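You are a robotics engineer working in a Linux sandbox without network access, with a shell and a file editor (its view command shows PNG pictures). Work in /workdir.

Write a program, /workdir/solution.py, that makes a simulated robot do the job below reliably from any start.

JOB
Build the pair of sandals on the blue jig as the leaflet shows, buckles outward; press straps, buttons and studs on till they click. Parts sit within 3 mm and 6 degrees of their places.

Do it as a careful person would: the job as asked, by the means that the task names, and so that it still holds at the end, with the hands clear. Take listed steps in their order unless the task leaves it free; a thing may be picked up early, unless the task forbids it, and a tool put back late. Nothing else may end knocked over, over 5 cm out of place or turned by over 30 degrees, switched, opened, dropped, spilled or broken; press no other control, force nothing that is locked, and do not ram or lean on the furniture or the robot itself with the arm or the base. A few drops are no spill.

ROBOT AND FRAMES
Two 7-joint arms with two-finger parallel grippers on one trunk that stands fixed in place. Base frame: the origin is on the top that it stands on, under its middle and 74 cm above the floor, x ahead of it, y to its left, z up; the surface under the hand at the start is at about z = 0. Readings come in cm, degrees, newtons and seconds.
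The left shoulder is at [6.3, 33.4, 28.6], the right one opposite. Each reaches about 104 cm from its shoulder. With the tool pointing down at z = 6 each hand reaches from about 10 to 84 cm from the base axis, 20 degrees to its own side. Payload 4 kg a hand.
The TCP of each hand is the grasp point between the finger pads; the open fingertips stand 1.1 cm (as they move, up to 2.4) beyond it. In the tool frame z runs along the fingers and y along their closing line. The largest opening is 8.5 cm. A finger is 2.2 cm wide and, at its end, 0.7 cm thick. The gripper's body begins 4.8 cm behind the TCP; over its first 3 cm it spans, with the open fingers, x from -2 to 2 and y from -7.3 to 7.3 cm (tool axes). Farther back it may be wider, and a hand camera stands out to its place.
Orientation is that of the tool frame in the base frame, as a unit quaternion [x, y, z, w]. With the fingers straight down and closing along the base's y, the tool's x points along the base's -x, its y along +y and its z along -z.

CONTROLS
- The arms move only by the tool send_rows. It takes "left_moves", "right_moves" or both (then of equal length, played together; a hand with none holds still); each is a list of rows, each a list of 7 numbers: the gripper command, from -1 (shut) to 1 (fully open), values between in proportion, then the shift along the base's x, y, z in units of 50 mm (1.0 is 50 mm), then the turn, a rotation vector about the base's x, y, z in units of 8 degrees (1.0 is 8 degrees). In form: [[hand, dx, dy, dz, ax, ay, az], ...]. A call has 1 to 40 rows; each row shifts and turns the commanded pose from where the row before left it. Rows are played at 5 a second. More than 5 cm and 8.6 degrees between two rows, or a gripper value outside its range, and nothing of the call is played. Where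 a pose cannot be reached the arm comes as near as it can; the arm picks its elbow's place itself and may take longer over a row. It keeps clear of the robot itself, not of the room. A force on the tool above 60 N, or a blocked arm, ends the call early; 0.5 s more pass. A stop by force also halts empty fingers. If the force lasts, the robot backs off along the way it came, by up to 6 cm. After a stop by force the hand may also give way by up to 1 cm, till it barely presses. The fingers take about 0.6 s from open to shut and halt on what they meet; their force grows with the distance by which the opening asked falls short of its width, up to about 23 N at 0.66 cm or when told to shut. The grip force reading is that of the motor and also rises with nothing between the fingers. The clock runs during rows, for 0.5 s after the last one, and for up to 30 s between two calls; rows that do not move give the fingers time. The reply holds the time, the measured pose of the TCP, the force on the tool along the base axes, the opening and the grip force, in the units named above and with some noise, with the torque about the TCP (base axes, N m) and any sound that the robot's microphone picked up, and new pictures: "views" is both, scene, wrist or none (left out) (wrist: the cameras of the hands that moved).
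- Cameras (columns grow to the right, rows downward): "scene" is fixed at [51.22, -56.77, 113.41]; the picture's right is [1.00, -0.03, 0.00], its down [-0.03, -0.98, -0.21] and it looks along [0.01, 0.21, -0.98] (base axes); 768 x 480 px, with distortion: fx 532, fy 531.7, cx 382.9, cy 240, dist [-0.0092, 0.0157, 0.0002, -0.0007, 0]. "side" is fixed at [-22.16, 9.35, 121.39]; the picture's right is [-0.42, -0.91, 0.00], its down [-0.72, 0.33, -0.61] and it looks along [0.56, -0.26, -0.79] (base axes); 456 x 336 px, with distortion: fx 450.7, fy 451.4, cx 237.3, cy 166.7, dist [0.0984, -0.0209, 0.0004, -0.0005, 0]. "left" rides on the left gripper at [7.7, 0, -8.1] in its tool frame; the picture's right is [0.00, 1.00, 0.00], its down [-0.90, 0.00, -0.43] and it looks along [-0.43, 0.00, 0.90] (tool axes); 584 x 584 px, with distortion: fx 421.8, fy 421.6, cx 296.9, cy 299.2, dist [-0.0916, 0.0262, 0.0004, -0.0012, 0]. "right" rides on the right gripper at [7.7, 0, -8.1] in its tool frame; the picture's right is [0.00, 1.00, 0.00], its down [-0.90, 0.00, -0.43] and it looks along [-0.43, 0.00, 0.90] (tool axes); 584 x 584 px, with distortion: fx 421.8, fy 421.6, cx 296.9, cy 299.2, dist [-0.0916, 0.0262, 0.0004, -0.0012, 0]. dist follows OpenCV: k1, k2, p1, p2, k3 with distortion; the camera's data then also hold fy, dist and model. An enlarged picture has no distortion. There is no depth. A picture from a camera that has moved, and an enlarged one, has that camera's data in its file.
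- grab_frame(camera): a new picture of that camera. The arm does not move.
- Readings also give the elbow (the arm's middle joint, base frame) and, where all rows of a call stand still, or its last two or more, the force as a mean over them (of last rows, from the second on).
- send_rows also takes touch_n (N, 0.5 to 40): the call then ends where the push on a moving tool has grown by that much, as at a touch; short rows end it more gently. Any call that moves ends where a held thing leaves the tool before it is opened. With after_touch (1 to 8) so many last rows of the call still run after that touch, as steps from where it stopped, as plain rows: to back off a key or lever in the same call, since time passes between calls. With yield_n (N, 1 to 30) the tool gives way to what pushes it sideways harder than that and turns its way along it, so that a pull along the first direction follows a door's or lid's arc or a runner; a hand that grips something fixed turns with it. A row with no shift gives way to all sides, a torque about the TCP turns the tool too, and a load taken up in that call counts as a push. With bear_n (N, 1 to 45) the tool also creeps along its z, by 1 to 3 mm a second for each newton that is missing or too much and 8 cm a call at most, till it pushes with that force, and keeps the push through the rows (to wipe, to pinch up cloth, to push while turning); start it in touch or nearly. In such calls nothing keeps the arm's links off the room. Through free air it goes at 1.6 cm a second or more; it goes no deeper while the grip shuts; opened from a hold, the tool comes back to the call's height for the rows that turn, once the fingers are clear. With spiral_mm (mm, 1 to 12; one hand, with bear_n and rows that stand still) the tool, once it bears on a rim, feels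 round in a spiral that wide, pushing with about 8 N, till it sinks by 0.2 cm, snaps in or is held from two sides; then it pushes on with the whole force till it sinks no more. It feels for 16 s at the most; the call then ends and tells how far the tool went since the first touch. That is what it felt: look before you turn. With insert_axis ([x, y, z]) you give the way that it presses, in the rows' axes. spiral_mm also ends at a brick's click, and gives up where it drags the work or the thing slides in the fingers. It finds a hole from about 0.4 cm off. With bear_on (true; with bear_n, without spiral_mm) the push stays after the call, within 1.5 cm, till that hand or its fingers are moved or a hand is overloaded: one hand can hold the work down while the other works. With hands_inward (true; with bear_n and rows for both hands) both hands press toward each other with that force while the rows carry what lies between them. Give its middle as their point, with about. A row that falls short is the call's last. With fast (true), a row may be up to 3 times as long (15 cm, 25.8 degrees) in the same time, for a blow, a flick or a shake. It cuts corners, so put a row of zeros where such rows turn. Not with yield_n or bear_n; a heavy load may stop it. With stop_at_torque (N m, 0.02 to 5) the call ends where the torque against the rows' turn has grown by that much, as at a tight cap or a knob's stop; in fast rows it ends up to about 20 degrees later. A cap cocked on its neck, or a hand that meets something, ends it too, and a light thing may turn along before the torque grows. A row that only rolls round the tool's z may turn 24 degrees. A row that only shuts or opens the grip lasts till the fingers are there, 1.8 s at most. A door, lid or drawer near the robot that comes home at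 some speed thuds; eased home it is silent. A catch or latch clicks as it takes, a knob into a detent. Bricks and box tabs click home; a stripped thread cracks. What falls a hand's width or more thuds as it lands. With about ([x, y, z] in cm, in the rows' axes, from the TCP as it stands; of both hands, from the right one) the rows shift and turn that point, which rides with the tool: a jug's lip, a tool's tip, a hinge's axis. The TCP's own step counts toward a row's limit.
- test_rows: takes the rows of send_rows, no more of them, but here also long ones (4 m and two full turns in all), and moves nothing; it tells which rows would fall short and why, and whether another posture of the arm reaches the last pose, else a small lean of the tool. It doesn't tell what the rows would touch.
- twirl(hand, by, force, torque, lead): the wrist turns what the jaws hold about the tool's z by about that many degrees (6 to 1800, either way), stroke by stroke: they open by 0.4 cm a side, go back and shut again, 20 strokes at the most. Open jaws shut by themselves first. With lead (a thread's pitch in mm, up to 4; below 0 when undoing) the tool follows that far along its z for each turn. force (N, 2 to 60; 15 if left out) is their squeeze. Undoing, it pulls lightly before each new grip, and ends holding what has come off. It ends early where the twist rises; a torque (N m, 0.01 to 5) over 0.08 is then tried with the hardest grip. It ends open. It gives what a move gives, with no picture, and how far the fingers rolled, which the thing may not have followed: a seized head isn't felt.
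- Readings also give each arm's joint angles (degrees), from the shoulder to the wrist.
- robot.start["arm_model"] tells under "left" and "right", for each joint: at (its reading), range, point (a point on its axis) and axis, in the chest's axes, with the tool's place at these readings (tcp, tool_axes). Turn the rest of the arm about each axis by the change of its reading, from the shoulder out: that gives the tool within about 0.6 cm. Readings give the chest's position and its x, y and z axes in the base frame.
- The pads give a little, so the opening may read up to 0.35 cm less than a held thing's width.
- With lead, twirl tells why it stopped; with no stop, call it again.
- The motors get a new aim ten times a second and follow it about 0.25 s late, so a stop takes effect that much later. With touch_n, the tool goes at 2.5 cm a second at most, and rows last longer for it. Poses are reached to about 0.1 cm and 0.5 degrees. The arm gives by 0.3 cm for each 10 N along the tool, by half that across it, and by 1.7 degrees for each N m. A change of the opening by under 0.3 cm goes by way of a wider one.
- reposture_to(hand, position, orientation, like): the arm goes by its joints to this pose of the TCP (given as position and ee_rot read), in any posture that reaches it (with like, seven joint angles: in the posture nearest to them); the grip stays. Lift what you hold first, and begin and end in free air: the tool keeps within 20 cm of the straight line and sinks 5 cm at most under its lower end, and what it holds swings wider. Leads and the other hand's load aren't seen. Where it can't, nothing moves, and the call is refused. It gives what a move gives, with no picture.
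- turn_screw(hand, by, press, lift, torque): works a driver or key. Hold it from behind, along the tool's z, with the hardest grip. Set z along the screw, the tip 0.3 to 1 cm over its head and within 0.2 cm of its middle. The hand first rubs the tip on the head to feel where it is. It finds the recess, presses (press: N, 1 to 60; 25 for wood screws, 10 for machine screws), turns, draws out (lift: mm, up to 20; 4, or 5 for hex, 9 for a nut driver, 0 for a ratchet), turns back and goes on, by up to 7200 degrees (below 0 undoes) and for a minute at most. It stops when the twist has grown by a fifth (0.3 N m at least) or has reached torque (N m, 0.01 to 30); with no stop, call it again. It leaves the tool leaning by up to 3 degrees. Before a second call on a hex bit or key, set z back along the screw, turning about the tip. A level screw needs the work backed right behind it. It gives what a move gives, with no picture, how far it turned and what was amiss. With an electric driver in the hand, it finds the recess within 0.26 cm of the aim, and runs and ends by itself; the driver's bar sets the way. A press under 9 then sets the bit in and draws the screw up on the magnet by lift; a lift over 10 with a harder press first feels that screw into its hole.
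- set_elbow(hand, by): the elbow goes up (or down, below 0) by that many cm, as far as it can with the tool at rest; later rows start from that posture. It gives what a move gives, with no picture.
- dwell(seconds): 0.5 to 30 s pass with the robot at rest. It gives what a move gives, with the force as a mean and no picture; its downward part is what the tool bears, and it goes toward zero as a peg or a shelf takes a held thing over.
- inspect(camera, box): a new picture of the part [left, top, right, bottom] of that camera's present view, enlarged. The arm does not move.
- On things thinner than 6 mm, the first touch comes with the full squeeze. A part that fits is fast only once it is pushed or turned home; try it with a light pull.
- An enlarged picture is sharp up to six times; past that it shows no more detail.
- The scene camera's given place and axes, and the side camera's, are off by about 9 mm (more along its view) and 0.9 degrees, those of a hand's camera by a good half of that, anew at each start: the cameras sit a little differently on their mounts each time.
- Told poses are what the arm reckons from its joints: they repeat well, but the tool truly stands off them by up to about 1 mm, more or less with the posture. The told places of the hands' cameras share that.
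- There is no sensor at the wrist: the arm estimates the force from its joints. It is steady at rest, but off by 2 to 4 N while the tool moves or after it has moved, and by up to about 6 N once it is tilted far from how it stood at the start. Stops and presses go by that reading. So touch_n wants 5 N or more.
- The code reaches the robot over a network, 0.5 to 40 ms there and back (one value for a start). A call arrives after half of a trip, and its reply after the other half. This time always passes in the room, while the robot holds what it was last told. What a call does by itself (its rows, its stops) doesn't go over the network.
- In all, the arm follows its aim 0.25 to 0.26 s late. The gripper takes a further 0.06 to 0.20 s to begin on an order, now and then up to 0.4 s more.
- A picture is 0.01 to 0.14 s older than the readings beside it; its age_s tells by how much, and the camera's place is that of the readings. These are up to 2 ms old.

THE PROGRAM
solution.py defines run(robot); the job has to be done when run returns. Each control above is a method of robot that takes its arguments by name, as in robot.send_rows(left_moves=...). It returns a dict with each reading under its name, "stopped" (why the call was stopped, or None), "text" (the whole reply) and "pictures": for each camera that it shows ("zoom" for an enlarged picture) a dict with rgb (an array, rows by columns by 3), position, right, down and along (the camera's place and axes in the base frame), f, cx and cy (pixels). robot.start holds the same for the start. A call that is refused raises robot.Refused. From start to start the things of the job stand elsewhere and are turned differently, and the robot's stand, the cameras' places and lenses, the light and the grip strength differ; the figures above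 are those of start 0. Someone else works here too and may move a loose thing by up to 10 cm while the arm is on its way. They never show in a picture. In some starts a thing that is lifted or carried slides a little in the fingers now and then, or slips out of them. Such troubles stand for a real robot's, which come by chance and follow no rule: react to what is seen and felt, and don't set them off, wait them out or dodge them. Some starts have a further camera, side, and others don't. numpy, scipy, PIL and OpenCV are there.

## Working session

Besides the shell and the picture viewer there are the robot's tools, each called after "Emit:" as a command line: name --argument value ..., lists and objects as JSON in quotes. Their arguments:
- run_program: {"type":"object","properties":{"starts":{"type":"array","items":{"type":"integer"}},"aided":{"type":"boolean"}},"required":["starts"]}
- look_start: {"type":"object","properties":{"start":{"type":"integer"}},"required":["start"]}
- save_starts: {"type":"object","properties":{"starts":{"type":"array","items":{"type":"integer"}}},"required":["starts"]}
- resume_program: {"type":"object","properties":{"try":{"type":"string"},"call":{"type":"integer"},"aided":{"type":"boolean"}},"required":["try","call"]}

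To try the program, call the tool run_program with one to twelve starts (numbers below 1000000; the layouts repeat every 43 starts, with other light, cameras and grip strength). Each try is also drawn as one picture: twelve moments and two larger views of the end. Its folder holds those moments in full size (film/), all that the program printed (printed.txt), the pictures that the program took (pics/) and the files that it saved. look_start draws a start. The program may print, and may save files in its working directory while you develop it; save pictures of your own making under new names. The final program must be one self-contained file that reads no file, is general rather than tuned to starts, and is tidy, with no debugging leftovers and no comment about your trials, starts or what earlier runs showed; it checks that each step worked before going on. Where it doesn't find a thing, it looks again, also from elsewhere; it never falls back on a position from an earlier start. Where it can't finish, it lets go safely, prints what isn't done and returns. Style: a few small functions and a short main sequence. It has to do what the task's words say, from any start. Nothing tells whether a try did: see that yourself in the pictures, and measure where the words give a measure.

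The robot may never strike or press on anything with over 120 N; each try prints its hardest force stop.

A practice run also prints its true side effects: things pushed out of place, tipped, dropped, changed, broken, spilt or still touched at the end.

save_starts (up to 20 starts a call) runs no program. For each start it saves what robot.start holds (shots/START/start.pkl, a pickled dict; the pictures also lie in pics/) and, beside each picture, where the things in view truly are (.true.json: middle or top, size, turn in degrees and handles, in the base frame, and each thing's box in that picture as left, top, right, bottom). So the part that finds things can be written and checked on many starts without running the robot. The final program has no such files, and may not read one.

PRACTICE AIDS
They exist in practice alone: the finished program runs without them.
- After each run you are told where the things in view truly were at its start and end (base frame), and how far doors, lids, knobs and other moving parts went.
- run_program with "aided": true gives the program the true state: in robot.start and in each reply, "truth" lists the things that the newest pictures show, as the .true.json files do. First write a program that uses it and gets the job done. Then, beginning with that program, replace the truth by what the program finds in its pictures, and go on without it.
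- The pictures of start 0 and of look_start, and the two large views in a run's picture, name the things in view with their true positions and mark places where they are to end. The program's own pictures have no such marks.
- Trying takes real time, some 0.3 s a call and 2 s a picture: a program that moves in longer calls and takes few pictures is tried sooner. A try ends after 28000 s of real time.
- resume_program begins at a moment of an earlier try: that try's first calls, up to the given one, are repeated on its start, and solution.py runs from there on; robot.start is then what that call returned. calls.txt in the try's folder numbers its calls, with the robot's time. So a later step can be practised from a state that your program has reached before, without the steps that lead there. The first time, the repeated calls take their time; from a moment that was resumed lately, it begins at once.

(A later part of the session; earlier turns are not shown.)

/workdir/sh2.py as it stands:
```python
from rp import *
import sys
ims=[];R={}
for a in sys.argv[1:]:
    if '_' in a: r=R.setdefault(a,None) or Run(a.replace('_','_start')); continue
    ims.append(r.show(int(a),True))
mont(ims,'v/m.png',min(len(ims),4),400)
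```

```bash
cd /workdir && python3 sh2.py 028_96 60 62 64 107; sed -n 618,700p runs/028_start87/log.txt | cut -c1-200
```

```text
   #574 t1011 repo r p[ 51.68 -11.04  13.61] F[-1.  1. -3.] gap 2.01 [26 36  0 89  0 55 43] 
   #575 t1013 send r p[ 48.7  -23.74  13.59] F[-0.  2. -2.] gap 2.01  
   #576 t1014 repo r p[ 48.71 -23.74  13.58] F[-0.  1. -1.] gap 2.01 [ 12  29   0 103   0  48  34] 
  load #577 [-0.07  0.02 -0.  ] [-0. -0. -0.] 1.00
   #578 t1016 send r p[ 48.6  -23.88  11.87] F[1. 2. 0.] gap 2.01  
  load #579 [0. 0. 0.] [0. 0. 0.] 1.08
  fit #579 aim_at left middle strap [0.09 0.05 0.  ] [-0.   0.  -0.3] 0.96
   #580 t1017 send r p[ 48.66 -23.86  11.49] F[-1.  1. -2.] gap 2.01  
   #581 t1019 send r p[ 48.73 -23.9   10.53] F[2. 2. 2.] gap 2.01  heard: snap, pop
   #582 t1020 send r p[ 48.74 -23.89  10.52] F[1. 2. 4.] gap 2.01  
   #583 t1021 send r p[ 48.76 -23.89  10.51] F[0. 1. 6.] gap 2.01  
   #584 t1022 send r p[ 48.76 -23.89  10.51] F[0. 1. 6.] gap 2.01  
   #585 t1023 send r p[ 48.74 -23.9   10.51] F[0. 2. 8.] gap 2.01  
   #586 t1024 send r p[ 48.78 -23.87  10.5 ] F[-2.  1. 11.] gap 2.01  
   #587 t1025 send r p[ 48.78 -23.87  10.5 ] F[-1.  2. 13.] gap 2.01  
   #588 t1026 send r p[ 48.78 -23.86  10.5 ] F[-2.  2. 15.] gap 2.01  
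   #589 t1027 send r p[ 48.83 -23.82  10.49] F[-2.  1. 16.] gap 2.01  
   #590 t1028 send r p[ 48.72 -23.87  10.52] F[ 1.  0. -0.] gap 2.01  
  INS yellow stud OK #579 [ 0.02 -0.02] 0.11/2<snap, pop> 0.10/4 0.09/6 0.09/6 0.09/8 0.08/11 0.08/13 0.08/15 0.07/16 0.10/-0
   #591 t1029 send r p[ 48.72 -23.87  10.52] F[ 0. -0. -2.] gap 2.91  
   #592 t1030 send r p[ 48.68 -23.75  13.61] F[ 2.  2. -0.] gap 2.91  
   #593 t1031 send r p[ 48.68 -23.75  13.59] F[2. 2. 0.] gap 8.52  
   #595 t1034 repo r p[ 42.38 -18.64  26.89] F[-2.  2.  1.] gap 8.52 [ 36   9  -2 108  25  59  42] 
  HOME #596 yellow stud [-0.04 -0.05  0.02] [ 0.8 -0.   5.4] dz 0.03 sup 1.00
   #597 t1037 repo r p[ 69.73 -30.6   18.07] F[0. 0. 0.] gap 8.52 [11 37  0 87 32 37 31] 
   #599 t1041 repo r p[ 74.21 -45.19  18.37] F[-1.  1. -1.] gap 8.52 [-23  56   0  47 -31  75  -4] 
  see #598 #600 green stud (1.00) -> green stud [ 78.52 -36.24   0.  ] [-0.   0.   1.5] 1.00 cpu 0.1
PLAN green stud [ 78.52 -36.24   0.  ] [-0.   0.   1.5] 1.0 right tilt 10 cost 58 60 home cpu 0.7
   #601 t1045 repo r p[ 76.88 -37.19  13.27] F[ 1.  1. -1.] gap 8.52 [-6 59  0 43 -6 70 40] 
   #602 t1050 send r p[ 78.14 -36.41   4.52] F[-1.  3. -1.] gap 2.88  
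  fit #603 close_in green stud [-0.01  0.09 -0.  ] [ 0.  -0.  -2.1] 1.00
   #604 t1052 send r p[ 78.16 -36.27   2.72] F[0. 2. 1.] gap 2.88  
   #605 t1053 send r p[ 78.17 -36.28   2.74] F[1. 2. 0.] gap 2.01  
  load #606 [ 0.01 -0.03 -0.  ] [-0. -0. -0.] 0.98
   #607 t1055 send r p[ 76.87 -37.24  13.26] F[-1.  2. -0.] gap 2.01  
   #608 t1057 send r p[ 68.36 -35.11  13.6 ] F[ 0.  2. -2.] gap 2.01  
   #609 t1058 repo r p[ 68.38 -35.08  13.63] F[-0.  1. -2.] gap 2.01 [-7 48 -2 66 -7 62 62] 
   #610 t1060 send r p[ 57.55 -33.1   13.53] F[-1.  2. -1.] gap 2.01  
   #611 t1061 repo r p[ 57.58 -33.09  13.53] F[-1.  2. -0.] gap 2.01 [ -8  36  -2  89 -11  53  87] 
  load #612 [-0.  0. -0.] [ 0.  0. -0.] 1.08
   #613 t1063 send r p[ 57.65 -32.77  11.84] F[2. 0. 0.] gap 2.01  
  load #614 [-0. -0.  0.] [ 0. -0. -0.] 1.08
  fit #614 aim_at right middle strap [-0.07 -0.1   0.  ] [ 0.   0.  -0.2] 0.93
   #615 t1064 send r p[ 57.56 -32.85  11.4 ] F[ 2. -0.  1.] gap 2.01  
   #616 t1066 send r p[ 57.56 -32.84  10.49] F[-0.  1.  3.] gap 2.01  
   #617 t1067 send r p[ 57.57 -32.89  10.4 ] F[-1.  1.  5.] gap 2.01  heard: snap
   #618 t1068 send r p[ 57.55 -32.79  10.42] F[0. 0. 1.] gap 2.01  
  INS green stud OK #614 [-0.    0.01] 0.11/3 0.02/5<snap> 0.04/1
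   #619 t1069 send r p[ 57.54 -32.79  10.41] F[-1.  2.  1.] gap 2.91  
   #620 t1070 send r p[ 57.59 -33.1   13.6 ] F[-1.  2. -0.] gap 2.91  
   #621 t1072 send r p[ 57.58 -33.09  13.57] F[-0.  2.  0.] gap 8.49  
! PRESS AGAIN green stud
   #622 t1075 repo r p[ 56.88 -31.63  14.32] F[-2.  1. -1.] gap 8.49 [  1  36  -1  88   1  56 133] 
   #623 t1077 send r p[ 56.83 -31.71  14.3 ] F[-2.  1. -1.] gap 0.00  
   #624 t1078 send r p[ 56.81 -31.72  12.29] F[ 2. -0.  0.] gap 0.00  
   #625 t1081 send r p[ 56.86 -31.69  11.24] F[0. 1. 5.] gap 0.00  
   #626 t1082 send r p[ 56.86 -31.69  11.24] F[0. 1. 5.] gap 0.00  
   #627 t1082 send r p[ 56.87 -31.69  11.24] F[-0.  2.  7.] gap 0.00  
   #628 t1084 send r p[ 56.87 -31.69  11.23] F[-1.  2.  9.] gap 0.00  
   #629 t1084 send r p[ 56.88 -31.69  11.23] F[-2.  2. 11.] gap 0.00  
   #630 t1085 send r p[ 56.88 -31.69  11.22] F[-2.  1. 12.] gap 0.00  
   #631 t1086 send r p[ 57.05 -31.63  11.2 ] F[-2.  1. 12.] gap 0.00  heard: pop
   #632 t1087 send r p[ 57.04 -31.66  11.2 ] F[-2.  1. 12.] gap 0.00  
   #633 t1088 send r p[ 57.05 -31.64  11.19] F[-2.  0. 13.] gap 0.00  
   #634 t1089 send r p[ 57.09 -31.63  11.18] F[-3.  2. 15.] gap 0.00  
   #635 t1090 send r p[ 56.86 -31.66  11.25] F[ 1.  0. -0.] gap 0.00  
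   #636 t1091 send r p[ 56.85 -31.69  14.29] F[ 1.  1. -2.] gap 0.00  
   #637 t1093 send r p[ 56.85 -31.69  14.26] F[ 1.  2. -1.] gap 8.52  
! PRESS AGAIN yellow stud
   #638 t1099 repo r p[ 49.54 -22.94  14.26] F[ 1.  0. -0.] gap 8.52 [ 12  29  -1 100   0  50  32] 
   #639 t1101 send r p[ 49.54 -22.94  14.25] F[ 1.  1. -1.] gap 0.00  
   #640 t1102 send r p[ 49.55 -22.94  12.26] F[1. 1. 0.] gap 0.00  
   #641 t1105 send r p[ 49.62 -22.92  11.22] F[0. 2. 3.] gap 0.00  
   #642 t1106 send r p[ 49.61 -22.94  11.22] F[-0.  2.  4.] gap 0.00  
   #643 t1106 send r p[ 49.64 -22.91  11.21] F[-1.  2.  6.] gap 0.00  
   #644 t1107 send r p[ 49.67 -22.9   11.2 ] F[-1.  2.  7.] gap 0.00  
   #645 t1108 send r p[ 49.71 -22.87  11.2 ] F[-2.  2.  9.] gap 0.00  
   #646 t1109 send r p[ 49.72 -22.88  11.19] F[-1.  2. 10.] gap 0.00  
   #647 t1110 send r p[ 49.74 -22.86  11.19] F[-1.  2. 11.] gap 0.00  
   #648 t1111 send r p[ 49.75 -22.87  11.19] F[-1.  2. 12.] gap 0.00  
   #649 t1112 send r p[ 49.79 -22.82  11.19] F[-1.  2. 14.] gap 0.00  
   #650 t1113 send r p[ 49.79 -22.83  11.18] F[-1.  1. 15.] gap 0.00  
   #651 t1114 send r p[ 49.61 -22.96  11.26] F[-0.  0.  2.] gap 0.00  
```

View /workdir/v/m.png

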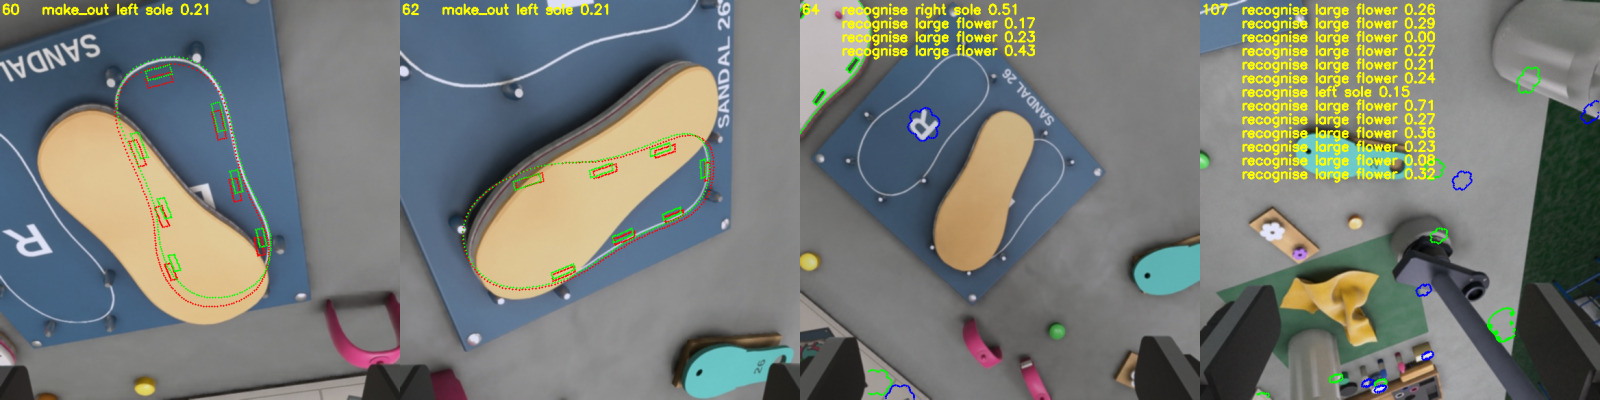

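```bash
cd /workdir && cat src/b_vision.py
```

```text
# ---------------------------------------------------------------- seeing

CAMERA_MOUNT = frame((7.7, 0, -8.1), -25.5 * Y) @ frame(turn=90 * Z)
ON_TABLE, ANYHOW = (2, 2, 0, 0, 0, 20), (1, 1, 1, 15, 15, 15)
HUES = {'pink': (312, 358), 'amber': (20, 72), 'green': (95, 152),
        'teal': (156, 188), 'blue': (192, 230), 'purple': (248, 316)}


def sample(image, pixels):
    """The image's values at these pixels; NaN outside of it."""
    grid = pixels.reshape(len(pixels), -1, 2).astype(np.float32)
    values = cv2.remap(image, grid, None, cv2.INTER_LINEAR, borderValue=np.nan)
    return values.reshape(pixels.shape[:-1] + image.shape[2:])


def paint(image, pixels, value):
    hull = cv2.convexHull(np.clip(16 * pixels, -3e5, 3e5).round().astype(np.int32))
    cv2.fillConvexPoly(image, hull, float(value), shift=4)


def bulges(mask, scale):
    """The round swellings of a mask that are about as large as a button, even where they touch something larger."""
    depth = cv2.distanceTransform(mask, cv2.DIST_L2, cv2.DIST_MASK_PRECISE)
    peaks = depth >= cv2.dilate(depth, np.ones((2 * int(scale / 8) + 1,) * 2))
    discs = np.zeros_like(mask)
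    for row, column in np.argwhere(peaks & (depth > 0.5 * scale) & (depth < 1.4 * scale)).tolist():
        cv2.circle(discs, (column, row), int(depth[row, column]), 1, -1)
    return discs


def colour_gains(rgb):
    """Factors that make the table grey."""
    pixels = rgb[::4, ::4].reshape(-1, 3) + 1.0
    pixels = pixels[(pixels.max(1) > 70) & (pixels.max(1) < 240)]
    dullness = pixels.min(1) / pixels.max(1)
    grey = np.median(unit(pixels[dullness >= np.median(dullness)]), axis=0)
    return grey.mean() / grey


class View:
    """An undistorted picture, the pose of its camera and the fingers that stand before it."""

    def __init__(self, picture, arm=None):
        rgb = np.asarray(picture['rgb'])
        self.gains = arm.gains if arm and arm.gains is not None else colour_gains(rgb)
        self.rgb = cv2.GaussianBlur((rgb * self.gains / 255).astype(np.float32), (0, 0), 0.8)
        self.focal = picture['f']
        self.middle = np.array([picture['cx'], picture['cy']]) - 0.5
        axes = np.array([picture['right'], picture['down'], picture['along']], float).T
        self.tool = frame(picture['position'], turn_of(axes)) @ inv(CAMERA_MOUNT)
        if arm:
            self.tool[:3, 3] = arm.reading('position')
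        self.fingers = [apply(self.tool, piece) for piece in finger_blocks(arm.gap)] if arm else []
        self.arm, self.channels = arm, {}

    @property
    def pose(self):
        return self.tool @ (self.arm.mount if self.arm else CAMERA_MOUNT)

    def project(self, points):
        local = apply(inv(self.pose), points)
        return self.middle + self.focal * local[..., :2] / np.maximum(local[..., 2:], 0.5)

    def on_level(self, pixels, height):
        rays = np.insert((pixels - self.middle) / self.focal, 2, 1, axis=-1) @ self.pose[:3, :3].T
        return origin(self.pose) + rays * (height - self.pose[2, 3]) / np.minimum(rays[..., 2:], -0.01)

    def scale(self, point):
        """Pixels to the cm at this point."""
        return self.focal / max(apply(inv(self.pose), point)[2], 1)

    def blank(self, value=0):
        return np.full(self.rgb.shape[:2], value, np.float32)

    def channel(self, colour):
        """How much each pixel has this colour, from 0 to 1."""
        if colour not in self.channels:
            hue, saturation, value = cv2.split(cv2.cvtColor(self.rgb, cv2.COLOR_RGB2HSV))
            if colour == 'white':
                share = value * np.clip(1.1 - 2 * saturation, 0, 1)
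                share = np.clip(share / np.percentile(share, 99.7), 0, 1)
            else:
                low, high = HUES[colour]
                off = abs((hue - (low + high) / 2 + 180) % 360 - 180) - (high - low) / 2
                share = (np.clip(0.5 - off / 8, 0, 1) * np.clip((saturation - 0.08) / 0.55, 0, 1)
                         * np.clip(saturation * value / 0.06 - 0.5, 0, 1))
            self.channels[colour] = share.astype(np.float32)
        return self.channels[colour]


class Sight:
    """A view in one colour, with what the fingers and the other things hide in it."""

    def __init__(self, view, colour, others=()):
        self.view, self.colour, self.image = view, colour, view.channel(colour)
        self.height, self.alike = view.blank(-9), view.blank()
        pieces = [(apply(thing.pose, solid), thing.shape.colour) for thing in others for solid in thing.shape.solids]
        for piece, tint in sorted(pieces, key=lambda entry: entry[0][:, 2].max()):
            pixels = view.project(piece)
            paint(self.height, pixels, piece[:, 2].max())
            paint(self.alike, pixels, tint == colour)
        for finger in view.fingers:
            paint(self.height, view.project(finger), 99)
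        self.height, self.alike = (cv2.dilate(image, np.ones((7, 7))) for image in (self.height, self.alike))

    def rim_points(self, thing):
        rims = thing.shape.rims
        points, outward = apply(thing.pose, rims[:, :3]), rims[:, 3:6] @ thing.pose[:3, :3].T
        wall_shows = ((origin(self.view.pose) - points) * outward).sum(1) > 0
        points = points - np.outer(rims[:, 6] * wall_shows, thing.pose[:3, 2])
        ahead = points + 0.01 * np.cross(outward, thing.pose[:3, 2])
        return points, unit(self.view.project(ahead) - self.view.project(points))[:, ::-1] * [1, -1]

    def silhouette_points(self, thing):
        own, points, normals = self.view.blank(-99), [], []
        spacing = max(1.5, 0.08 * self.view.scale(thing.centre))
        for piece in sorted((apply(thing.pose, solid) for solid in thing.shape.solids), key=lambda p: p[:, 2].max()):
            pixels = self.view.project(piece)
            paint(own, pixels, piece[:, 2].max())
            ring = cv2.convexHull(pixels.astype(np.float32), returnPoints=False)[:, 0]
            ring = np.r_[ring, ring[0]]
            sides = np.diff(pixels[ring], axis=0)
            run = np.r_[0, np.cumsum(norm(sides, axis=1))]
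            index, part = np.divmod(np.interp(np.arange(0, run[-1], spacing), run, np.arange(len(run))), 1)
            index, part = index.astype(int), part[:, None]
            points.append(piece[ring[index]] * (1 - part) + piece[ring[index + 1]] * part)
            normals.append(unit(sides[index])[:, ::-1] * [1, -1])
        points, normals = np.vstack(points), np.vstack(normals)
        outer = sample(own - self.height, self.view.project(points) + 1.5 * normals) < -0.01
        return points[outer], normals[outer]

    def contour(self, thing):
        """The points of the thing's outline that should show, and their normals in the picture."""
        points, normals = self.silhouette_points(thing) if thing.shape.rims is None else self.rim_points(thing)
        if len(points) == 0:
            return points, normals
        pixels = self.view.project(points) + 2 * normals
        shows = (sample(self.height, pixels) < points[:, 2] + 0.1) & (sample(self.alike, pixels) < 0.5)
        return points[shows], normals[shows]

    def edges(self, thing, reach):
        """Outline points, for each the plane from the camera through the nearest edge, and if there is one."""
        points, normals = self.contour(thing)
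        if len(points) == 0:
            return points, points, np.zeros(0, bool)
        view = self.view
        reach = max(reach * view.scale(thing.centre), 3)
        step = max(reach / 20, 0.7)
        offsets = step * np.arange(-22, 23)
        pixels = view.project(points)
        profiles = sample(self.image, pixels[:, None] + normals[:, None] * offsets[:, None])
        fall = np.nan_to_num(-gaussian_filter1d(profiles, max(1, 1.3 / step), order=1)) * max(1, 1.5 / step)
        peaks = (fall[:, 1:-1] >= fall[:, :-2]) & (fall[:, 1:-1] > fall[:, 2:]) & (abs(offsets[1:-1]) <= reach)
        merit = np.minimum(fall[:, 1:-1], 0.12) * (peaks & (fall[:, 1:-1] > 0.03)) / (1 + 2 * (offsets[1:-1] / reach) ** 2)
        rows, best = np.arange(len(points)), merit.argmax(1) + 1
        before, at, after = (fall[rows, best + k] for k in (-1, 0, 1))
        shift = offsets[best] + step * np.clip((before - after) / (2 * (before - 2 * at + after) - 1e-9), -1, 1)
        found = (pixels + normals * shift[:, None] - view.middle) / view.focal
        planes = unit(np.c_[normals, -(normals * found).sum(1)]) @ view.pose[:3, :3].T
        return points, planes, merit.max(1) > 0

    def support(self, thing):
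        """The share of the thing's outline at which the picture has an edge."""
        tolerance = max(0.05, 1.0 / self.view.scale(thing.centre))
        points, planes, found = self.edges(thing, 2 * tolerance)
        near = abs(((points - origin(self.view.pose)) * planes).sum(1)) < tolerance
        return (found & near).sum() / max(len(points), 12)

    def masks(self):
        """Ways to pick out the pixels of the colour that no known thing explains."""
        light = self.view.rgb.max(2)
        enough = 0.78 if self.colour == 'white' else np.where(light > 0.82, 0.2, 0.38)      # glare bleaches colours
        faint = np.uint8((light > 0.28) & (self.alike < 0.5) & (self.height < 99) & (self.image > enough))
        if self.colour in ('amber', 'green'):       # wood, cloth and felt have these too
            scale = self.view.scale(self.view.on_level(np.array(faint.shape) / 2, 1))
            return [faint, faint & (self.image > 0.85), bulges(faint, scale)]
        return [faint]

    def blobs(self, *masks):
        """The patches in these masks, or else in all: mask, middle pixel and area in cm²."""
        for mask in masks or self.masks():
            count, labels, stats, middles = cv2.connectedComponentsWithStats(mask)
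            for k in range(1, count):
                area = stats[k, cv2.CC_STAT_AREA] / self.view.scale(self.view.on_level(middles[k], 1)) ** 2
                if area > 0.6 and stats[k, cv2.CC_STAT_AREA] > 25:
                    yield (labels == k).astype(np.float32), middles[k], area


def fit(thing, sights, slack, reach, axes=np.eye(4)):
    """The thing, moved till its outline lies on the edges in the pictures.

    slack tells how far it is likely to be off: along the given axes, then about them.
    A seventh unknown lets the outline swell or shrink a little, as light and colour make it seem to.
    """
    pivot = frame(thing.centre, turn_of(axes))
    start, twist = inv(pivot) @ thing.pose, np.zeros(7)
    stiffness = 1 / (np.r_[slack, 0.03] + 1e-4) ** 2
    for span in np.geomspace(reach, 0.1, 6):
        normal, pull = np.diag(stiffness), -stiffness * twist
        for sight in sights:
            points, planes, found = sight.edges(thing, span)
            misses = ((points - origin(sight.view.pose)) * planes).sum(1) + twist[6]
            levers = np.radians(np.cross(points - thing.centre, planes))
            slopes = np.c_[planes @ axes[:3, :3], levers @ axes[:3, :3], np.ones(len(points))]
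            blur = max(span / 3, 0.7 / sight.view.scale(thing.centre))
            weights = found / (1 + (misses / blur) ** 2) * 3e4 / max(len(points), 30)
            normal += slopes.T * weights @ slopes
            pull -= slopes.T * weights @ misses
        twist += np.linalg.solve(normal, pull)
        thing = replace(thing, pose=pivot @ frame(twist[:3], twist[3:6]) @ start)
    return replace(thing, support=min(sight.support(thing) for sight in sights))


def fit_both(thing, sights, slack, reach):
    """A fit to several views, whose support allows for small errors in the cameras' places."""
    thing = fit(thing, sights, slack, reach)
    return replace(thing, support=min(fit(thing, [sight], (0.05, 0.05, 0, 0, 0, 0), 0.12).support for sight in sights))


def overlay(view, shape, lie, mask, middle):
    """The shape laid over a patch as it lies in this pose, and how well it covers the patch."""
    thing = Thing(shape, lie)
    thing.pose = frame(view.on_level(middle, thing.centre[2]) - thing.centre) @ lie
    zoom = 56 / (norm(shape.size) * view.scale(thing.centre))
    warp = np.c_[zoom * np.eye(2), 48 - zoom * middle]
    patch, stencil = cv2.warpAffine(mask, warp, (96, 96)), np.zeros((64, 64), np.float32)
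    pixels = 32 + zoom * (view.project(thing.corners) - middle)
    for piece in np.split(pixels, np.cumsum([len(solid) for solid in shape.solids])[:-1]):
        paint(stencil, piece, 1)
    _, shared, _, corner = cv2.minMaxLoc(cv2.matchTemplate(patch, stencil, cv2.TM_CCORR))
    spot = view.on_level(middle + (np.array(corner) - 16) / zoom, thing.centre[2])
    return Thing(shape, frame(spot - thing.centre) @ thing.pose, shared / (patch.sum() + stencil.sum() - shared))


def best_of(things, count):
    return sorted(things, key=lambda thing: -thing.support)[:count]


def recognise(sight, shapes):
    """For each patch in a sight, the upright thing of these shapes that explains it best."""
    for mask, middle, area in sight.blobs():
        guesses = []
        for shape in shapes:
            for level in shape.levels if 0.04 < area / norm(shape.size) ** 2 < 0.75 else ():
                turns = range(0, 180 if shape in ARCHES else shape.period, 10 if shape.period > 30 else 30)
                ring = [overlay(sight.view, shape, frame(level * Z, a * Z), mask, middle) for a in turns]
                guesses += [b for a, b, c in zip(np.roll(ring, 1), ring, np.roll(ring, -1))
                            if b.support >= max(a.support, c.support, 0.2)]
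        guesses = best_of(guesses, 8)
        fits = [fit(guess, [sight], ON_TABLE, norm(guess.shape.size) / 16)
                for guess in guesses if guess.support > max(0.75 * guesses[0].support, 0.35)]
        if guesses:
            yield max(fits or guesses, key=lambda t: t.support - 0.15 * abs(t.pose[2, 3] - t.shape.levels[0]))


def crossing(views, points):
    """Where the rays from the views' cameras through these points come nearest to each other."""
    eyes = [origin(view.pose) for view in views]
    across = [np.eye(3) - np.outer(ray, ray) for ray in unit(np.subtract(points, eyes))]
    return np.linalg.lstsq(sum(across), sum(a @ eye for a, eye in zip(across, eyes)), rcond=None)[0]


def all_lies(shape):
    """A coarse choice of the ways in which a thing may lie after a fall."""
    for tip in (0, 45, 90, 135, 180) if shape.rims is None else (0, 20):
        for spin in range(0, 180 if shape in ARCHES else shape.period, 45) if tip % 180 else [0]:
            for yaw in range(0, 360 if tip % 180 else shape.period, 20):
                yield frame(turn=yaw * Z) @ frame(turn=tip * X) @ frame(turn=spin * Z)


def recognise_fallen(sights, masks, shapes):
    """Things that might explain the chief patch in a mask of each sight, however high and askew they lie."""
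    views, largest = [sight.view for sight in sights], max(norm(shape.size) for shape in shapes) ** 2
    patches = [max((blob for blob in sight.blobs(mask) if blob[2] < largest), key=itemgetter(2), default=None)
               for sight, mask in zip(sights, masks)]

    def laid(thing):
        both = [overlay(view, thing.shape, thing.pose, *patch[:2]) for view, patch in zip(views, patches)]
        shift = np.clip(crossing(views, [one.centre for one in both]) - both[0].centre, -8, 8)
        return Thing(thing.shape, frame(shift) @ both[0].pose, np.mean([one.support for one in both]))

    guesses = [laid(Thing(shape, lie)) for shape in shapes if None not in patches for lie in all_lies(shape)]
    for count, step in (24, 16), (12, 8):
        turns = step * np.vstack([np.zeros(3), np.eye(3), -np.eye(3), unit(block((-1, -1, -1), (1, 1, 1)))])
        guesses = [best_of([laid(guess.turned(turn)) for turn in turns], 1)[0] for guess in best_of(guesses, count)]
    return [fit(guess, sights, ANYHOW, norm(guess.shape.size) / 14) for guess in guesses]
```

```bash
cd /workdir && grep -n "pop" runs/*/log.txt | grep -v "^.*INS.*NOPE" | cut -c1-230 | head -50
```

```text
runs/012_start0/log.txt:627:   #467 t794 send r p[ 49.06 -23.53  10.29] F[-5.  1. 27.] gap 2.01  heard: pop stops so far: 1, the hardest at 60 N
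runs/012_start1/log.txt:748:   #519 t857 send r p[ 61.28 -29.05   9.79] F[-3.  1. 20.] gap 1.40  heard: pop stops so far: 1, the hardest at 67 N
runs/012_start1/log.txt:777:   #540 t886 send r p[ 57.69 -32.75  10.35] F[-1.  1. 22.] gap 2.00  heard: pop stops so far: 1, the hardest at 67 N
runs/012_start1/log.txt:808:   #562 t917 send r p[ 48.95 -23.61  10.32] F[-1.  1. 24.] gap 2.00  heard: pop stops so far: 1, the hardest at 67 N
runs/012_start3/log.txt:895:   #573 t877 send r p[ 38.51 -39.18  11.54] F[-1. -1.  1.] gap 1.40  heard: pop
runs/012_start3/log.txt:936:   #600 t916 send r p[ 38.06 -26.32   9.76] F[-5. -0. 29.] gap 1.40  heard: snap, pop
runs/012_start3/log.txt:1089:   #689 t1039 send r p[ 33.34 -38.85  10.36] F[-3.  1. 31.] gap 1.99  heard: pop
runs/012_start4/log.txt:391:   #279 t513 send r p[ 43.67 -25.29   4.81] F[0. 2. 1.] gap 6.53  heard: pop
runs/012_start4/log.txt:834:   #553 t867 send r p[ 47.32 -21.59   9.81] F[-1.  2. 23.] gap 1.39  heard: pop
runs/012_start6/log.txt:572:   #371 t586 send l p[32.82 -6.29  4.72] F[-0. -2.  2.] gap 6.51  head pan, tilt: [-18.0, 63.1] heard: pop
runs/012_start6/log.txt:638:   #420 t684 send l p[37.59 -6.35  4.41] F[ 1. -1.  0.] gap 8.11  head pan, tilt: [-18.0, 63.1] heard: pop
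runs/012_start6/log.txt:747:   #499 t801 send r p[37.12 -6.29 11.13] F[ 0.  1. -1.] gap 1.40  head pan, tilt: [-18.0, 63.1] heard: pop
runs/012_start6/log.txt:788:   #526 t850 send r p[ 33.   -18.67   9.77] F[-2.  0. 20.] gap 1.99  head pan, tilt: [-18.0, 63.1] heard: pop
runs/012_start6/log.txt:849:   #563 t894 send r p[32.89 -6.05 10.37] F[-2.  0.  2.] gap 1.99  head pan, tilt: [-18.0, 63.1] heard: snap, pop
runs/012_start7/log.txt:392:   #281 t497 send r p[ 47.39 -21.83   4.81] F[-0. -0.  1.] gap 6.54  heard: pop
runs/012_start7/log.txt:512:   #361 t627 send r p[41.8  -9.37  4.37] F[-1.  0. -0.] gap 8.13  heard: pop
runs/012_start7/log.txt:677:   #482 t803 send l p[ 38.46 -13.08  10.4 ] F[-4.  4. 20.] gap 2.01  heard: pop
runs/015_start3/log.txt:323:   #301 t579 send r p[ 37.7  -26.32   4.46] F[-3. -1.  5.] gap 7.14  heard: pop
runs/015_start3/log.txt:324:  INS left toe strap MISS #297 [ 0.04 -0.03] 0.02/3 -0.07/5<snap> -0.05/5<pop>
runs/016_start16/log.txt:886:   #800 t1429 send l p[38.36 -9.18  9.66] F[-0.  2. 21.] gap 1.40  heard: pop
runs/016_start16/log.txt:888:  INS green button MISS #782 [-0.14  0.24] 0.04/2 -0.11/2 -0.13/4 -0.13/4 -0.15/5 -0.13/9 -0.13/10 -0.14/12 -0.15/12 -0.15/12 -0.15/14 -0.15/15 -0.16/16 -0.16/18 -0.16/19 -0.17/20 -0.24/21<pop> -0.15/4
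runs/016_start16/log.txt:1172:   #1030 t1737 send l p[37.78 -8.86  9.59] F[ 2. -1.  4.] gap 1.40  heard: pop
runs/016_start16/log.txt:1174:   #1032 t1739 send l p[37.83 -8.82  9.58] F[ 2. -1.  8.] gap 1.40  heard: pop
runs/016_start16/log.txt:1180:   #1038 t1744 send l p[37.77 -8.86  9.62] F[2. 1. 2.] gap 1.40  heard: pop
runs/016_start16/log.txt:1181:  INS green button MISS #1019 [0.01 0.05] 0.37/3 0.32/4 0.28/5 0.26/5 0.26/7 0.24/9 0.24/8 0.08/6 0.07/7 -0.30/4<pop> -0.22/5<snap> -0.31/8<pop> -0.29/6<snap> -0.29/8 -0.30/9 -0.30/11 -0.31/12 -0.27/2
runs/020_start7/log.txt:513:   #474 t824 send l p[ 37.77 -13.36   6.48] F[ 1.  1. -1.] gap 5.51  heard: pop
runs/022_start58/log.txt:352:   #321 t567 send r p[ 28.39 -46.19   5.06] F[-1.  1.  2.] gap 5.52  heard: pop
runs/022_start58/log.txt:353:  INS left middle strap MISS #317 [ 0.01 -0.03] 0.10/4 0.10/6<snap> 0.13/2<pop>
runs/022_start58/log.txt:361:   #328 t575 send r p[ 28.51 -46.14   5.02] F[-2.  0.  3.] gap 5.52  heard: pop
runs/022_start58/log.txt:362:  INS left middle strap MISS #324 [ 0.08 -0.02] 0.08/6 0.08/8<snap> 0.09/3<pop>
runs/022_start58/log.txt:368:   #333 t582 send r p[ 28.32 -46.16   5.29] F[ 0.  0. -1.] gap 5.52  heard: pop TOUCH
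runs/022_start58/log.txt:381:  INS left middle strap MISS #331 [0.02 0.03] 0.35/-1<pop> 0.35/2 0.34/2 0.34/4 0.33/7 0.32/10 0.06/7 0.06/10 0.06/10 0.06/13 0.05/15 0.05/18 0.14/2
runs/022_start58/log.txt:403:   #364 t614 send r p[ 28.35 -46.04   5.08] F[ 1. -0.  2.] gap 5.52  heard: pop TOUCH
runs/022_start58/log.txt:412:  INS left middle strap MISS #362 [ 0.03 -0.05] 0.14/2<pop> 0.13/3 0.07/4 0.07/5 0.07/8 0.07/11 0.07/14 0.06/17 0.07/4
runs/022_start58/log.txt:418:   #377 t628 send r p[ 28.58 -46.13   5.07] F[ 0. -0.  3.] gap 5.52  heard: pop TOUCH
runs/022_start58/log.txt:421:   #380 t631 send r p[ 28.58 -46.13   5.02] F[0. 0. 7.] gap 5.52  heard: pop
runs/022_start58/log.txt:427:  INS left middle strap MISS #375 [-0.04 -0.04] 0.13/3<pop> 0.12/2 0.08/6<snap> 0.08/7<pop> 0.08/9 0.08/12 0.08/15 0.07/17 0.09/0
runs/022_start58/log.txt:434:   #391 t643 send r p[ 28.22 -46.11   5.27] F[2. 2. 1.] gap 5.52  heard: pop
runs/022_start58/log.txt:436:   #393 t645 send r p[ 28.24 -46.11   5.26] F[4. 1. 4.] gap 5.52  heard: pop
runs/022_start58/log.txt:441:   #398 t649 send r p[ 28.24 -46.12   5.26] F[2. 2. 2.] gap 5.52  heard: pop
runs/022_start58/log.txt:442:  INS left middle strap MISS #388 [ 0.01 -0.04] 0.39/0 0.33/1<pop> 0.33/3<snap> 0.32/4<pop> 0.32/8<snap> 0.31/12 0.31/13 0.31/16 0.32/2<pop>
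runs/027_start56/log.txt:683:   #637 t1185 send r p[ 53.89 -22.36   9.71] F[ 1. -1.  1.] gap 2.32  heard: pop
runs/028_start87/log.txt:626:   #581 t1019 send r p[ 48.73 -23.9   10.53] F[2. 2. 2.] gap 2.01  heard: snap, pop
runs/028_start87/log.txt:636:  INS yellow stud OK #579 [ 0.02 -0.02] 0.11/2<snap, pop> 0.10/4 0.09/6 0.09/6 0.09/8 0.08/11 0.08/13 0.08/15 0.07/16 0.10/-0
runs/028_start87/log.txt:679:   #631 t1086 send r p[ 57.05 -31.63  11.2 ] F[-2.  1. 12.] gap 0.00  heard: pop
```

```bash
cd /workdir && cat src/a_shapes.py
```

```text
"""Build a pair of sandals on the blue jig, in the order that the leaflet shows.

Lengths are in cm and angles in degrees. A pose is a 4 x 4 matrix, in the base frame
unless its name says otherwise.
"""
from contextlib import suppress
from dataclasses import dataclass, field, replace
from functools import cached_property, lru_cache
from itertools import islice, product, takewhile
from operator import itemgetter

import cv2
import numpy as np
from numpy.linalg import inv, norm
from scipy.interpolate import CubicSpline
from scipy.ndimage import gaussian_filter1d
from scipy.optimize import least_squares
from scipy.spatial import KDTree
from scipy.spatial.distance import cdist
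from scipy.spatial.transform import Rotation

X, Y, Z = np.eye(3)


class Setback(Exception):
    """A step did not work out as it was tried."""


# ---------------------------------------------------------------- geometry

def frame(shift=(0, 0, 0), turn=(0, 0, 0)):
    """The pose with this origin and this rotation vector."""
    pose = np.eye(4)
    pose[:3, :3] = cv2.Rodrigues(np.radians(turn))[0]
    pose[:3, 3] = shift
    return pose


def apply(pose, points):
    return np.asarray(points) @ pose[:3, :3].T + pose[:3, 3]


def origin(pose):
    return pose[:3, 3]


def turn_of(pose):
    return Rotation.from_matrix(pose[:3, :3]).as_rotvec(degrees=True)


def lean(pose):
    """How far a pose's z axis is from pointing straight up."""
    return np.degrees(np.arccos(np.clip(pose[2, 2], -1, 1)))


def slant(pose):
    """How far a pose's z axis is from pointing straight down."""
    return 180 - lean(pose)


def underside(thing):
    return thing.corners[:, 2].min()


def raised(pose, height):
    return frame(height * Z) @ pose


def unit(vectors):
    return vectors / (norm(vectors, axis=-1, keepdims=True) + 1e-12)


def heading(angle):
    return np.array([np.cos(np.radians(angle)), np.sin(np.radians(angle)), 0])


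def block(low, high):
    return np.array(list(product(*zip(low, high))), float)


def circle(radius, centre, count=32):
    return np.array([centre + radius * heading(a) for a in np.arange(count) * 360 / count])


def lathe(*profile):
    """The corners of a round body, from pairs of radius and height."""
    return np.vstack([circle(radius, height * Z) for radius, height in profile])


def smooth_loop(points, height, count):
    points = np.vstack([points, points[:1]])
    run = np.r_[0, np.cumsum(norm(np.diff(points, axis=0), axis=1))]
    spline = CubicSpline(run, points, bc_type='periodic')
    return np.c_[spline(np.linspace(0, run[-1], count, endpoint=False)), np.full(count, height)]


# ---------------------------------------------------------------- the parts

@dataclass
class Grip:
    """Where the fingers take a part, in the part's own frame."""
    point: tuple            # midway between the spots that the pads bear on
    angle: float            # heading of the closing line
    width: float
    depth: float            # how far below the point the fingertips reach
    span: float = 0.0       # over what length the pads have to bear
    risk: float = 0.0       # a cost for grips that are second choice
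    mounts: bool = True     # False: good only for bringing the part nearer
    leans: tuple = (0, 181)     # how far the part may be tipped over


@dataclass(eq=False)
class Shape:
    """A kind of thing. Its frame lies under it, y toward the toe, x outward on the right foot."""
    name: str
    colour: str
    solids: list                # convex pieces, as their corners
    rims: np.ndarray = None     # edges of a flat top; without them the silhouette is used
    grips: list = field(default_factory=list)
    period: float = 360         # a turn by this much changes nothing
    levels: tuple = (0.0,)      # heights at which it is laid out
    buckle: np.ndarray = None
    under_edge: tuple = None    # radii just on and just off the flat underside of a round part

    @cached_property
    def corners(self):
        return np.vstack(self.solids)

    @cached_property
    def centre(self):
        return (self.corners.min(0) + self.corners.max(0)) / 2

    @cached_property
    def size(self):
        return np.ptp(self.corners, axis=0)

    @cached_property
    def boxes(self):
        """Low and high corners of boxes that cover the thing and the space under it as it is laid out."""
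        pieces = [self.corners] if self.rims is None else self.solids
        return np.array([[piece.min(0) - self.levels[0] * Z, piece.max(0)] for piece in pieces])

    @cached_property
    def mirrored(self):
        flip = np.array([-1, 1, 1])
        return replace(
            self, name=self.name.replace('right', 'left'),
            solids=[solid * flip for solid in self.solids],
            rims=None if self.rims is None else self.rims * np.r_[flip, flip, 1],
            grips=[replace(g, point=g.point * flip, angle=-g.angle) for g in self.grips],
            buckle=None if self.buckle is None else self.buckle * flip)


def rim(loop, wall=0.0, offset=0.0):
    """Rows of point, outward normal and depth of like-coloured wall; holes run clockwise."""
    outward = unit(np.cross(np.roll(loop, -1, 0) - np.roll(loop, 1, 0), Z))
    return np.c_[loop + offset * outward, outward, np.full(len(loop), wall)]


def oblong(centre, width, length, spacing):
    corners = centre + np.array([[1, -1, 0], [1, 1, 0], [-1, 1, 0], [-1, -1, 0]]) * [width / 2, length / 2, 0]
    return np.vstack([np.linspace(a, b, round(norm(b - a) / spacing), endpoint=False)
                      for a, b in zip(corners, np.roll(corners, -1, 0))])


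def slabs(loop):
    """Convex slices of the body under a flat outline."""
    cuts = loop[:, 1].max() * np.sin(np.radians(range(-90, 91, 20)))
    tops = [loop[(loop[:, 1] > a - 0.2) & (loop[:, 1] < b + 0.2)] for a, b in zip(cuts, cuts[1:])]
    return [np.vstack([top, top * [1, 1, 0]]) for top in tops]


def section(centre, across, along, width, thickness=0.35, bevel=0.09):
    """The bevelled cross-section of a strap."""
    return np.array([centre + i * (thickness / 2 - a) * across + j * (width / 2 - b) * along
                     for i, j, (a, b) in product((1, -1), (1, -1), ((bevel, 0), (0, bevel)))])


def band(path, along, width):
    across = unit(np.cross(np.gradient(path, axis=0), along))
    cuts = [section(point, normal, along, width) for point, normal in zip(path, across)]
    return [np.vstack(pair) for pair in zip(cuts, cuts[1:])]


def leg(foot, across, along, width, height):
    return np.vstack([section(foot, across, along, width - 0.18, 0.18, 0.04),
                      section(foot + 0.25 * Z, across, along, width),
                      section(foot + height * Z, across, along, width)])


def leg_grips(foot, height):
    """Pinches on either leg of a strap that has fallen over."""
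    return [Grip(side * foot + height * Z, angle, width, 0.5, risk=250, mounts=False, leans=(45, 135))
            for side in (1, -1) for angle, width in ((0, 0.4), (90, 1.5))]


def half_oval(power):
    angle = np.linspace(0, np.pi, 19)
    radius = (abs(np.cos(angle)) ** power + np.sin(angle) ** power) ** (-1 / power)
    return radius * np.cos(angle), radius * np.sin(angle)


JIG_LINE = np.array([
    [0.09, -8.59], [1.61, -8.28], [2.64, -7.29], [3.13, -5.2], [3.12, -2.8], [3.34, -0.41], [3.81, 1.99],
    [4.01, 3.82], [3.58, 6.1], [2.59, 7.97], [1.03, 8.99], [-0.65, 9.23], [-2.28, 8.56], [-3.34, 6.9],
    [-3.69, 4.71], [-3.48, 2.62], [-2.92, 0.22], [-2.76, -2.19], [-2.84, -4.89], [-2.5, -7.12], [-1.45, -8.26]])
SOLE_LINE = np.array([
    [-0.15, -9.02], [1.43, -8.71], [2.49, -7.68], [2.97, -5.55], [2.97, -3.14], [3.19, -0.76], [3.68, 1.64],
    [3.88, 3.47], [3.5, 5.77], [2.53, 7.67], [0.97, 8.76], [-0.76, 9.01], [-2.45, 8.34], [-3.5, 6.62],
    [-3.85, 4.42], [-3.64, 2.33], [-3.08, -0.08], [-2.94, -2.49], [-3.03, -5.19], [-2.75, -7.43], [-1.72, -8.65]])
BED_LINE = np.array([
    [-0.05, -8.05], [1.17, -7.76], [1.8, -6.91], [2.02, -5.4], [2.03, -3.4], [2.18, -1.2], [2.56, 0.71],
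    [2.98, 3.2], [2.66, 5.48], [1.85, 7.05], [0.8, 7.83], [-0.6, 8.05], [-1.8, 7.55], [-2.52, 6.29],
    [-2.83, 4.3], [-2.59, 2.3], [-2.05, 0.11], [-1.91, -2.2], [-2.0, -4.6], [-1.97, -6.6], [-1.35, -7.72]])
SLOTS = [(-3.236, 4.518), (3.252, 3.694), (-2.412, -0.274), (2.496, -1.095), (-2.433, -4.824), (2.388, -5.341)]
POCKET = np.array([-0.005, -5.87, 0])


def jig_shape():
    line = smooth_loop(JIG_LINE + [6, 0], 1.0, 90)
    rims = [rim(loop[::way], offset=-0.118) for loop in (line, line * [-1, 1, 1]) for way in (1, -1)]
    rims.append(rim(oblong([0, 0.25, 0.86], 24.6, 22.6, 1.5), wall=0.86))
    return Shape('jig', 'blue', [block((-12.3, -11.05, 0), (12.3, 11.55, 1.0))], np.vstack(rims))


def sole_shape():
    loop = smooth_loop(SOLE_LINE, 1.7, 200)
    slots = [oblong([x, y, 1.7], 0.46, 1.6, 0.12) for x, y in SLOTS] + [oblong([-0.035, -8.381, 1.7], 1.3, 0.46, 0.12)]
    rims = np.vstack([rim(loop - 0.05 * Z)] + [rim(slot[::-1]) for slot in slots])
    grips = [Grip((0.02, y, 1.15), 0, 6.1, 0.55) for y in (-3, -4.3)]
    grips.append(Grip((0, 3.95, 1.15), -7, 7.8, 0.55, risk=150, mounts=False))
    grips += [replace(grip, point=grip.point + 0.3 * Z, depth=0.25, risk=grip.risk + 120) for grip in grips]
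    return Shape('right sole', 'white', slabs(loop), rims, grips)


def footbed_shape():
    loop = smooth_loop(BED_LINE, 0.6, 240)
    x, y = loop[:, 0], loop[:, 1]
    loop[:, 0] = np.clip(x, np.where(y < 0.85, -2.01, x), np.where(y < 0, 2.19, np.inf))
    holes = circle(1.19, POCKET + 0.6 * Z, 48), circle(0.37, [-0.24, 6.51, 0.6], 16)
    rims = np.vstack([rim(loop, 0.6)] + [rim(hole[::-1], 0.6) for hole in holes])
    grips = [Grip((0.04, -3.4, 0.45), 0, 4.15, 0.3), Grip((0.07, 3.75, 0.45), -9, 5.9, 0.3, risk=100, mounts=False)]
    return Shape('right footbed', 'teal', slabs(loop), rims, grips, levels=(1.7, 0.0))


def arch_shape(name, half_span, crown, post):
    x, z = half_oval(2.66)
    x, z = np.r_[1, x, -1], np.r_[1.35, 1.73 + (crown - 1.73) * z, 1.35]
    foot = np.array([half_span, -0.405, 0])
    solids = band(np.outer(x, foot) + np.outer(z, Z), Y, 1.8)
    solids += [leg(foot, X, Y, 1.48, 1.35), leg(-foot, X, Y, 1.48, 1.35), lathe((0.7, crown), (0.7, crown + 0.25)),
               lathe((0.24, crown + 0.25), (0.24, post - 0.2), (0.17, post))]
    skew = np.degrees(np.arctan2(foot[1], foot[0]))
    grips = [Grip((0.14, 0, 1.95), 0, 2 * half_span + 0.61, 0.65),
             Grip((0, 0, crown - 0.1), 90 + skew, 1.8, 0.7, risk=20, mounts=False)]
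    grips += [Grip((0, 0, crown + 0.7), a, 0.48, 0.25, risk=150, mounts=False, leans=(0, 30)) for a in range(0, 180, 6)]
    return Shape(name, 'pink', solids, grips=grips + leg_grips(foot, 0.3), buckle=foot + [0.25, 0, 1.95])


def heel_shape():
    x, y = half_oval(2.14)
    foot, back = np.array([2.42, -0.26, 0]), np.array([-0.015, -3.3, 0])
    path = np.vstack([foot + 0.75 * Y, np.c_[2.41 * x, -0.64 - 2.66 * y, 0 * x], 0.75 * Y - foot]) + 4.4 * Z
    solids = band(path, Z, 1.6) + [leg(foot, X, Y, 1.48, 4.4), leg(-foot, X, Y, 1.48, 4.4), leg(back, Y, X, 1.18, 4.4)]
    grips = [Grip((0.14, -0.2, 4.4), 0, 5.44, 1.6)]
    grips += [Grip(path[k], 10 - 10 * k, 0.5, 0.6, risk=100, mounts=False) for k in (6, 8, 10, 12, 14, 16, 19)]
    return Shape('right heel strap', 'pink', solids, grips=grips + leg_grips(foot, 1.6), buckle=foot + [0.25, 0, 4.4])


def flower_shape(name, colour, radius):
    reach, petal, profile = 0.635 * radius, 0.365 * radius, ((0.94, 0), (1, 0.12), (1, 0.35), (0.9, 0.5))
    solids = [np.vstack([circle(k * petal, k * reach * heading(a) + z * Z) for k, z in profile]) for a in range(0, 360, 60)]
    grips = [Grip(0.2 * Z, a, 1.83 * radius + 0.05, 0.22, reach + 0.3) for a in (30, 90, 150)]
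    grips += [Grip(0.2 * Z, a, 2 * radius, 0.22, risk=120) for a in (0, 60, 120)]
    return Shape(name, colour, solids + [lathe((reach, 0), (reach, 0.5))], grips=grips, period=60, levels=(1.7, 0.0),
                 under_edge=(0.92 * radius, 0.965 * radius))


def round_shape(name, colour, grip_height, under_edge, profile):
    width = 2 * max(radius for radius, _ in profile)
    grips = [Grip(grip_height * Z, a, width, 0.25) for a in range(0, 180, 15)]
    return Shape(name, colour, [lathe(*profile)], grips=grips, period=30, under_edge=under_edge)


def cap_shape(name, colour, radius):
    profile = (radius, 0), (radius, 0.85), (0.83 * radius, 1.08), (0.3 * radius, 1.21)
    return round_shape(name, colour, 0.55, (0.42, 0.2), profile)


def pair(shape):
    return shape.mirrored, shape


WALL = Shape('wall', 'green', [block((-150, 0, -50), (150, 30, 150))], rim(oblong([0, 50, 0], 100, 100, 3))[-31:-1])
LEAFLET = Shape('leaflet', 'white', [block((-21.6, 0, -14), (21.6, 30.5, 0.4))], rim(oblong([0, 14.85, 0], 42, 29.7, 3)))
SPOT = Shape('spot', 'black', [np.zeros((1, 3))], grips=[Grip(0 * Z, a, 0, 0) for a in range(0, 180, 20)])
JIG = jig_shape()
SOLES = pair(sole_shape())
CUSHION = round_shape('heel cushion', 'amber', 1.0, (0.9, 1.02), ((1.0, 0), (1.105, 0.25), (1.105, 1.13), (0.5, 1.29)))
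FOOTBEDS = pair(footbed_shape())
HEEL_STRAPS = pair(heel_shape())
MIDDLE_STRAPS = pair(arch_shape('right middle strap', 2.465, 5.77, 6.7))
TOE_STRAPS = pair(arch_shape('right toe strap', 3.255, 4.27, 6.2))
ARCHES = MIDDLE_STRAPS + TOE_STRAPS
LARGE_FLOWER = flower_shape('large flower', 'white', 1.7)
SMALL_FLOWER = flower_shape('small flower', 'purple', 1.2)
BUTTONS = cap_shape('yellow button', 'amber', 0.7), cap_shape('green button', 'green', 0.7)
STUDS = cap_shape('yellow stud', 'amber', 1.0), cap_shape('green stud', 'green', 1.0)
PARTS = [*SOLES, *FOOTBEDS, *HEEL_STRAPS, *ARCHES, *BUTTONS, *STUDS] + 2 * [CUSHION, LARGE_FLOWER, SMALL_FLOWER]


@dataclass(eq=False)
class Thing:
    shape: Shape
    pose: np.ndarray
    support: float = 0.0        # the share of its edges that were found where they belong
    examined: bool = False

    @property
    def credible(self):
        """Whether it fits well enough to count as found."""
        easily_mistaken = self.shape.period == 30 and lean(self.pose) > 1
        return self.support > (0.4 if self.shape.buckle is not None else 0.66 if easily_mistaken else 0.55)

    @property
    def certain(self):
        """Whether it fits so well that nothing else needs to be tried."""
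        return self.support > {360: 0.65, 60: 0.78, 30: 0.9}[self.shape.period]

    @property
    def centre(self):
        return apply(self.pose, self.shape.centre)

    @property
    def corners(self):
        return apply(self.pose, self.shape.corners)

    def turned(self, turn):
        return replace(self, pose=frame(self.centre, turn) @ frame(-self.centre) @ self.pose)

    def leaning(self, angle):
        return self.turned((lean(self.pose) - angle) * unit(np.cross(self.pose[:3, 2], Z)))
```

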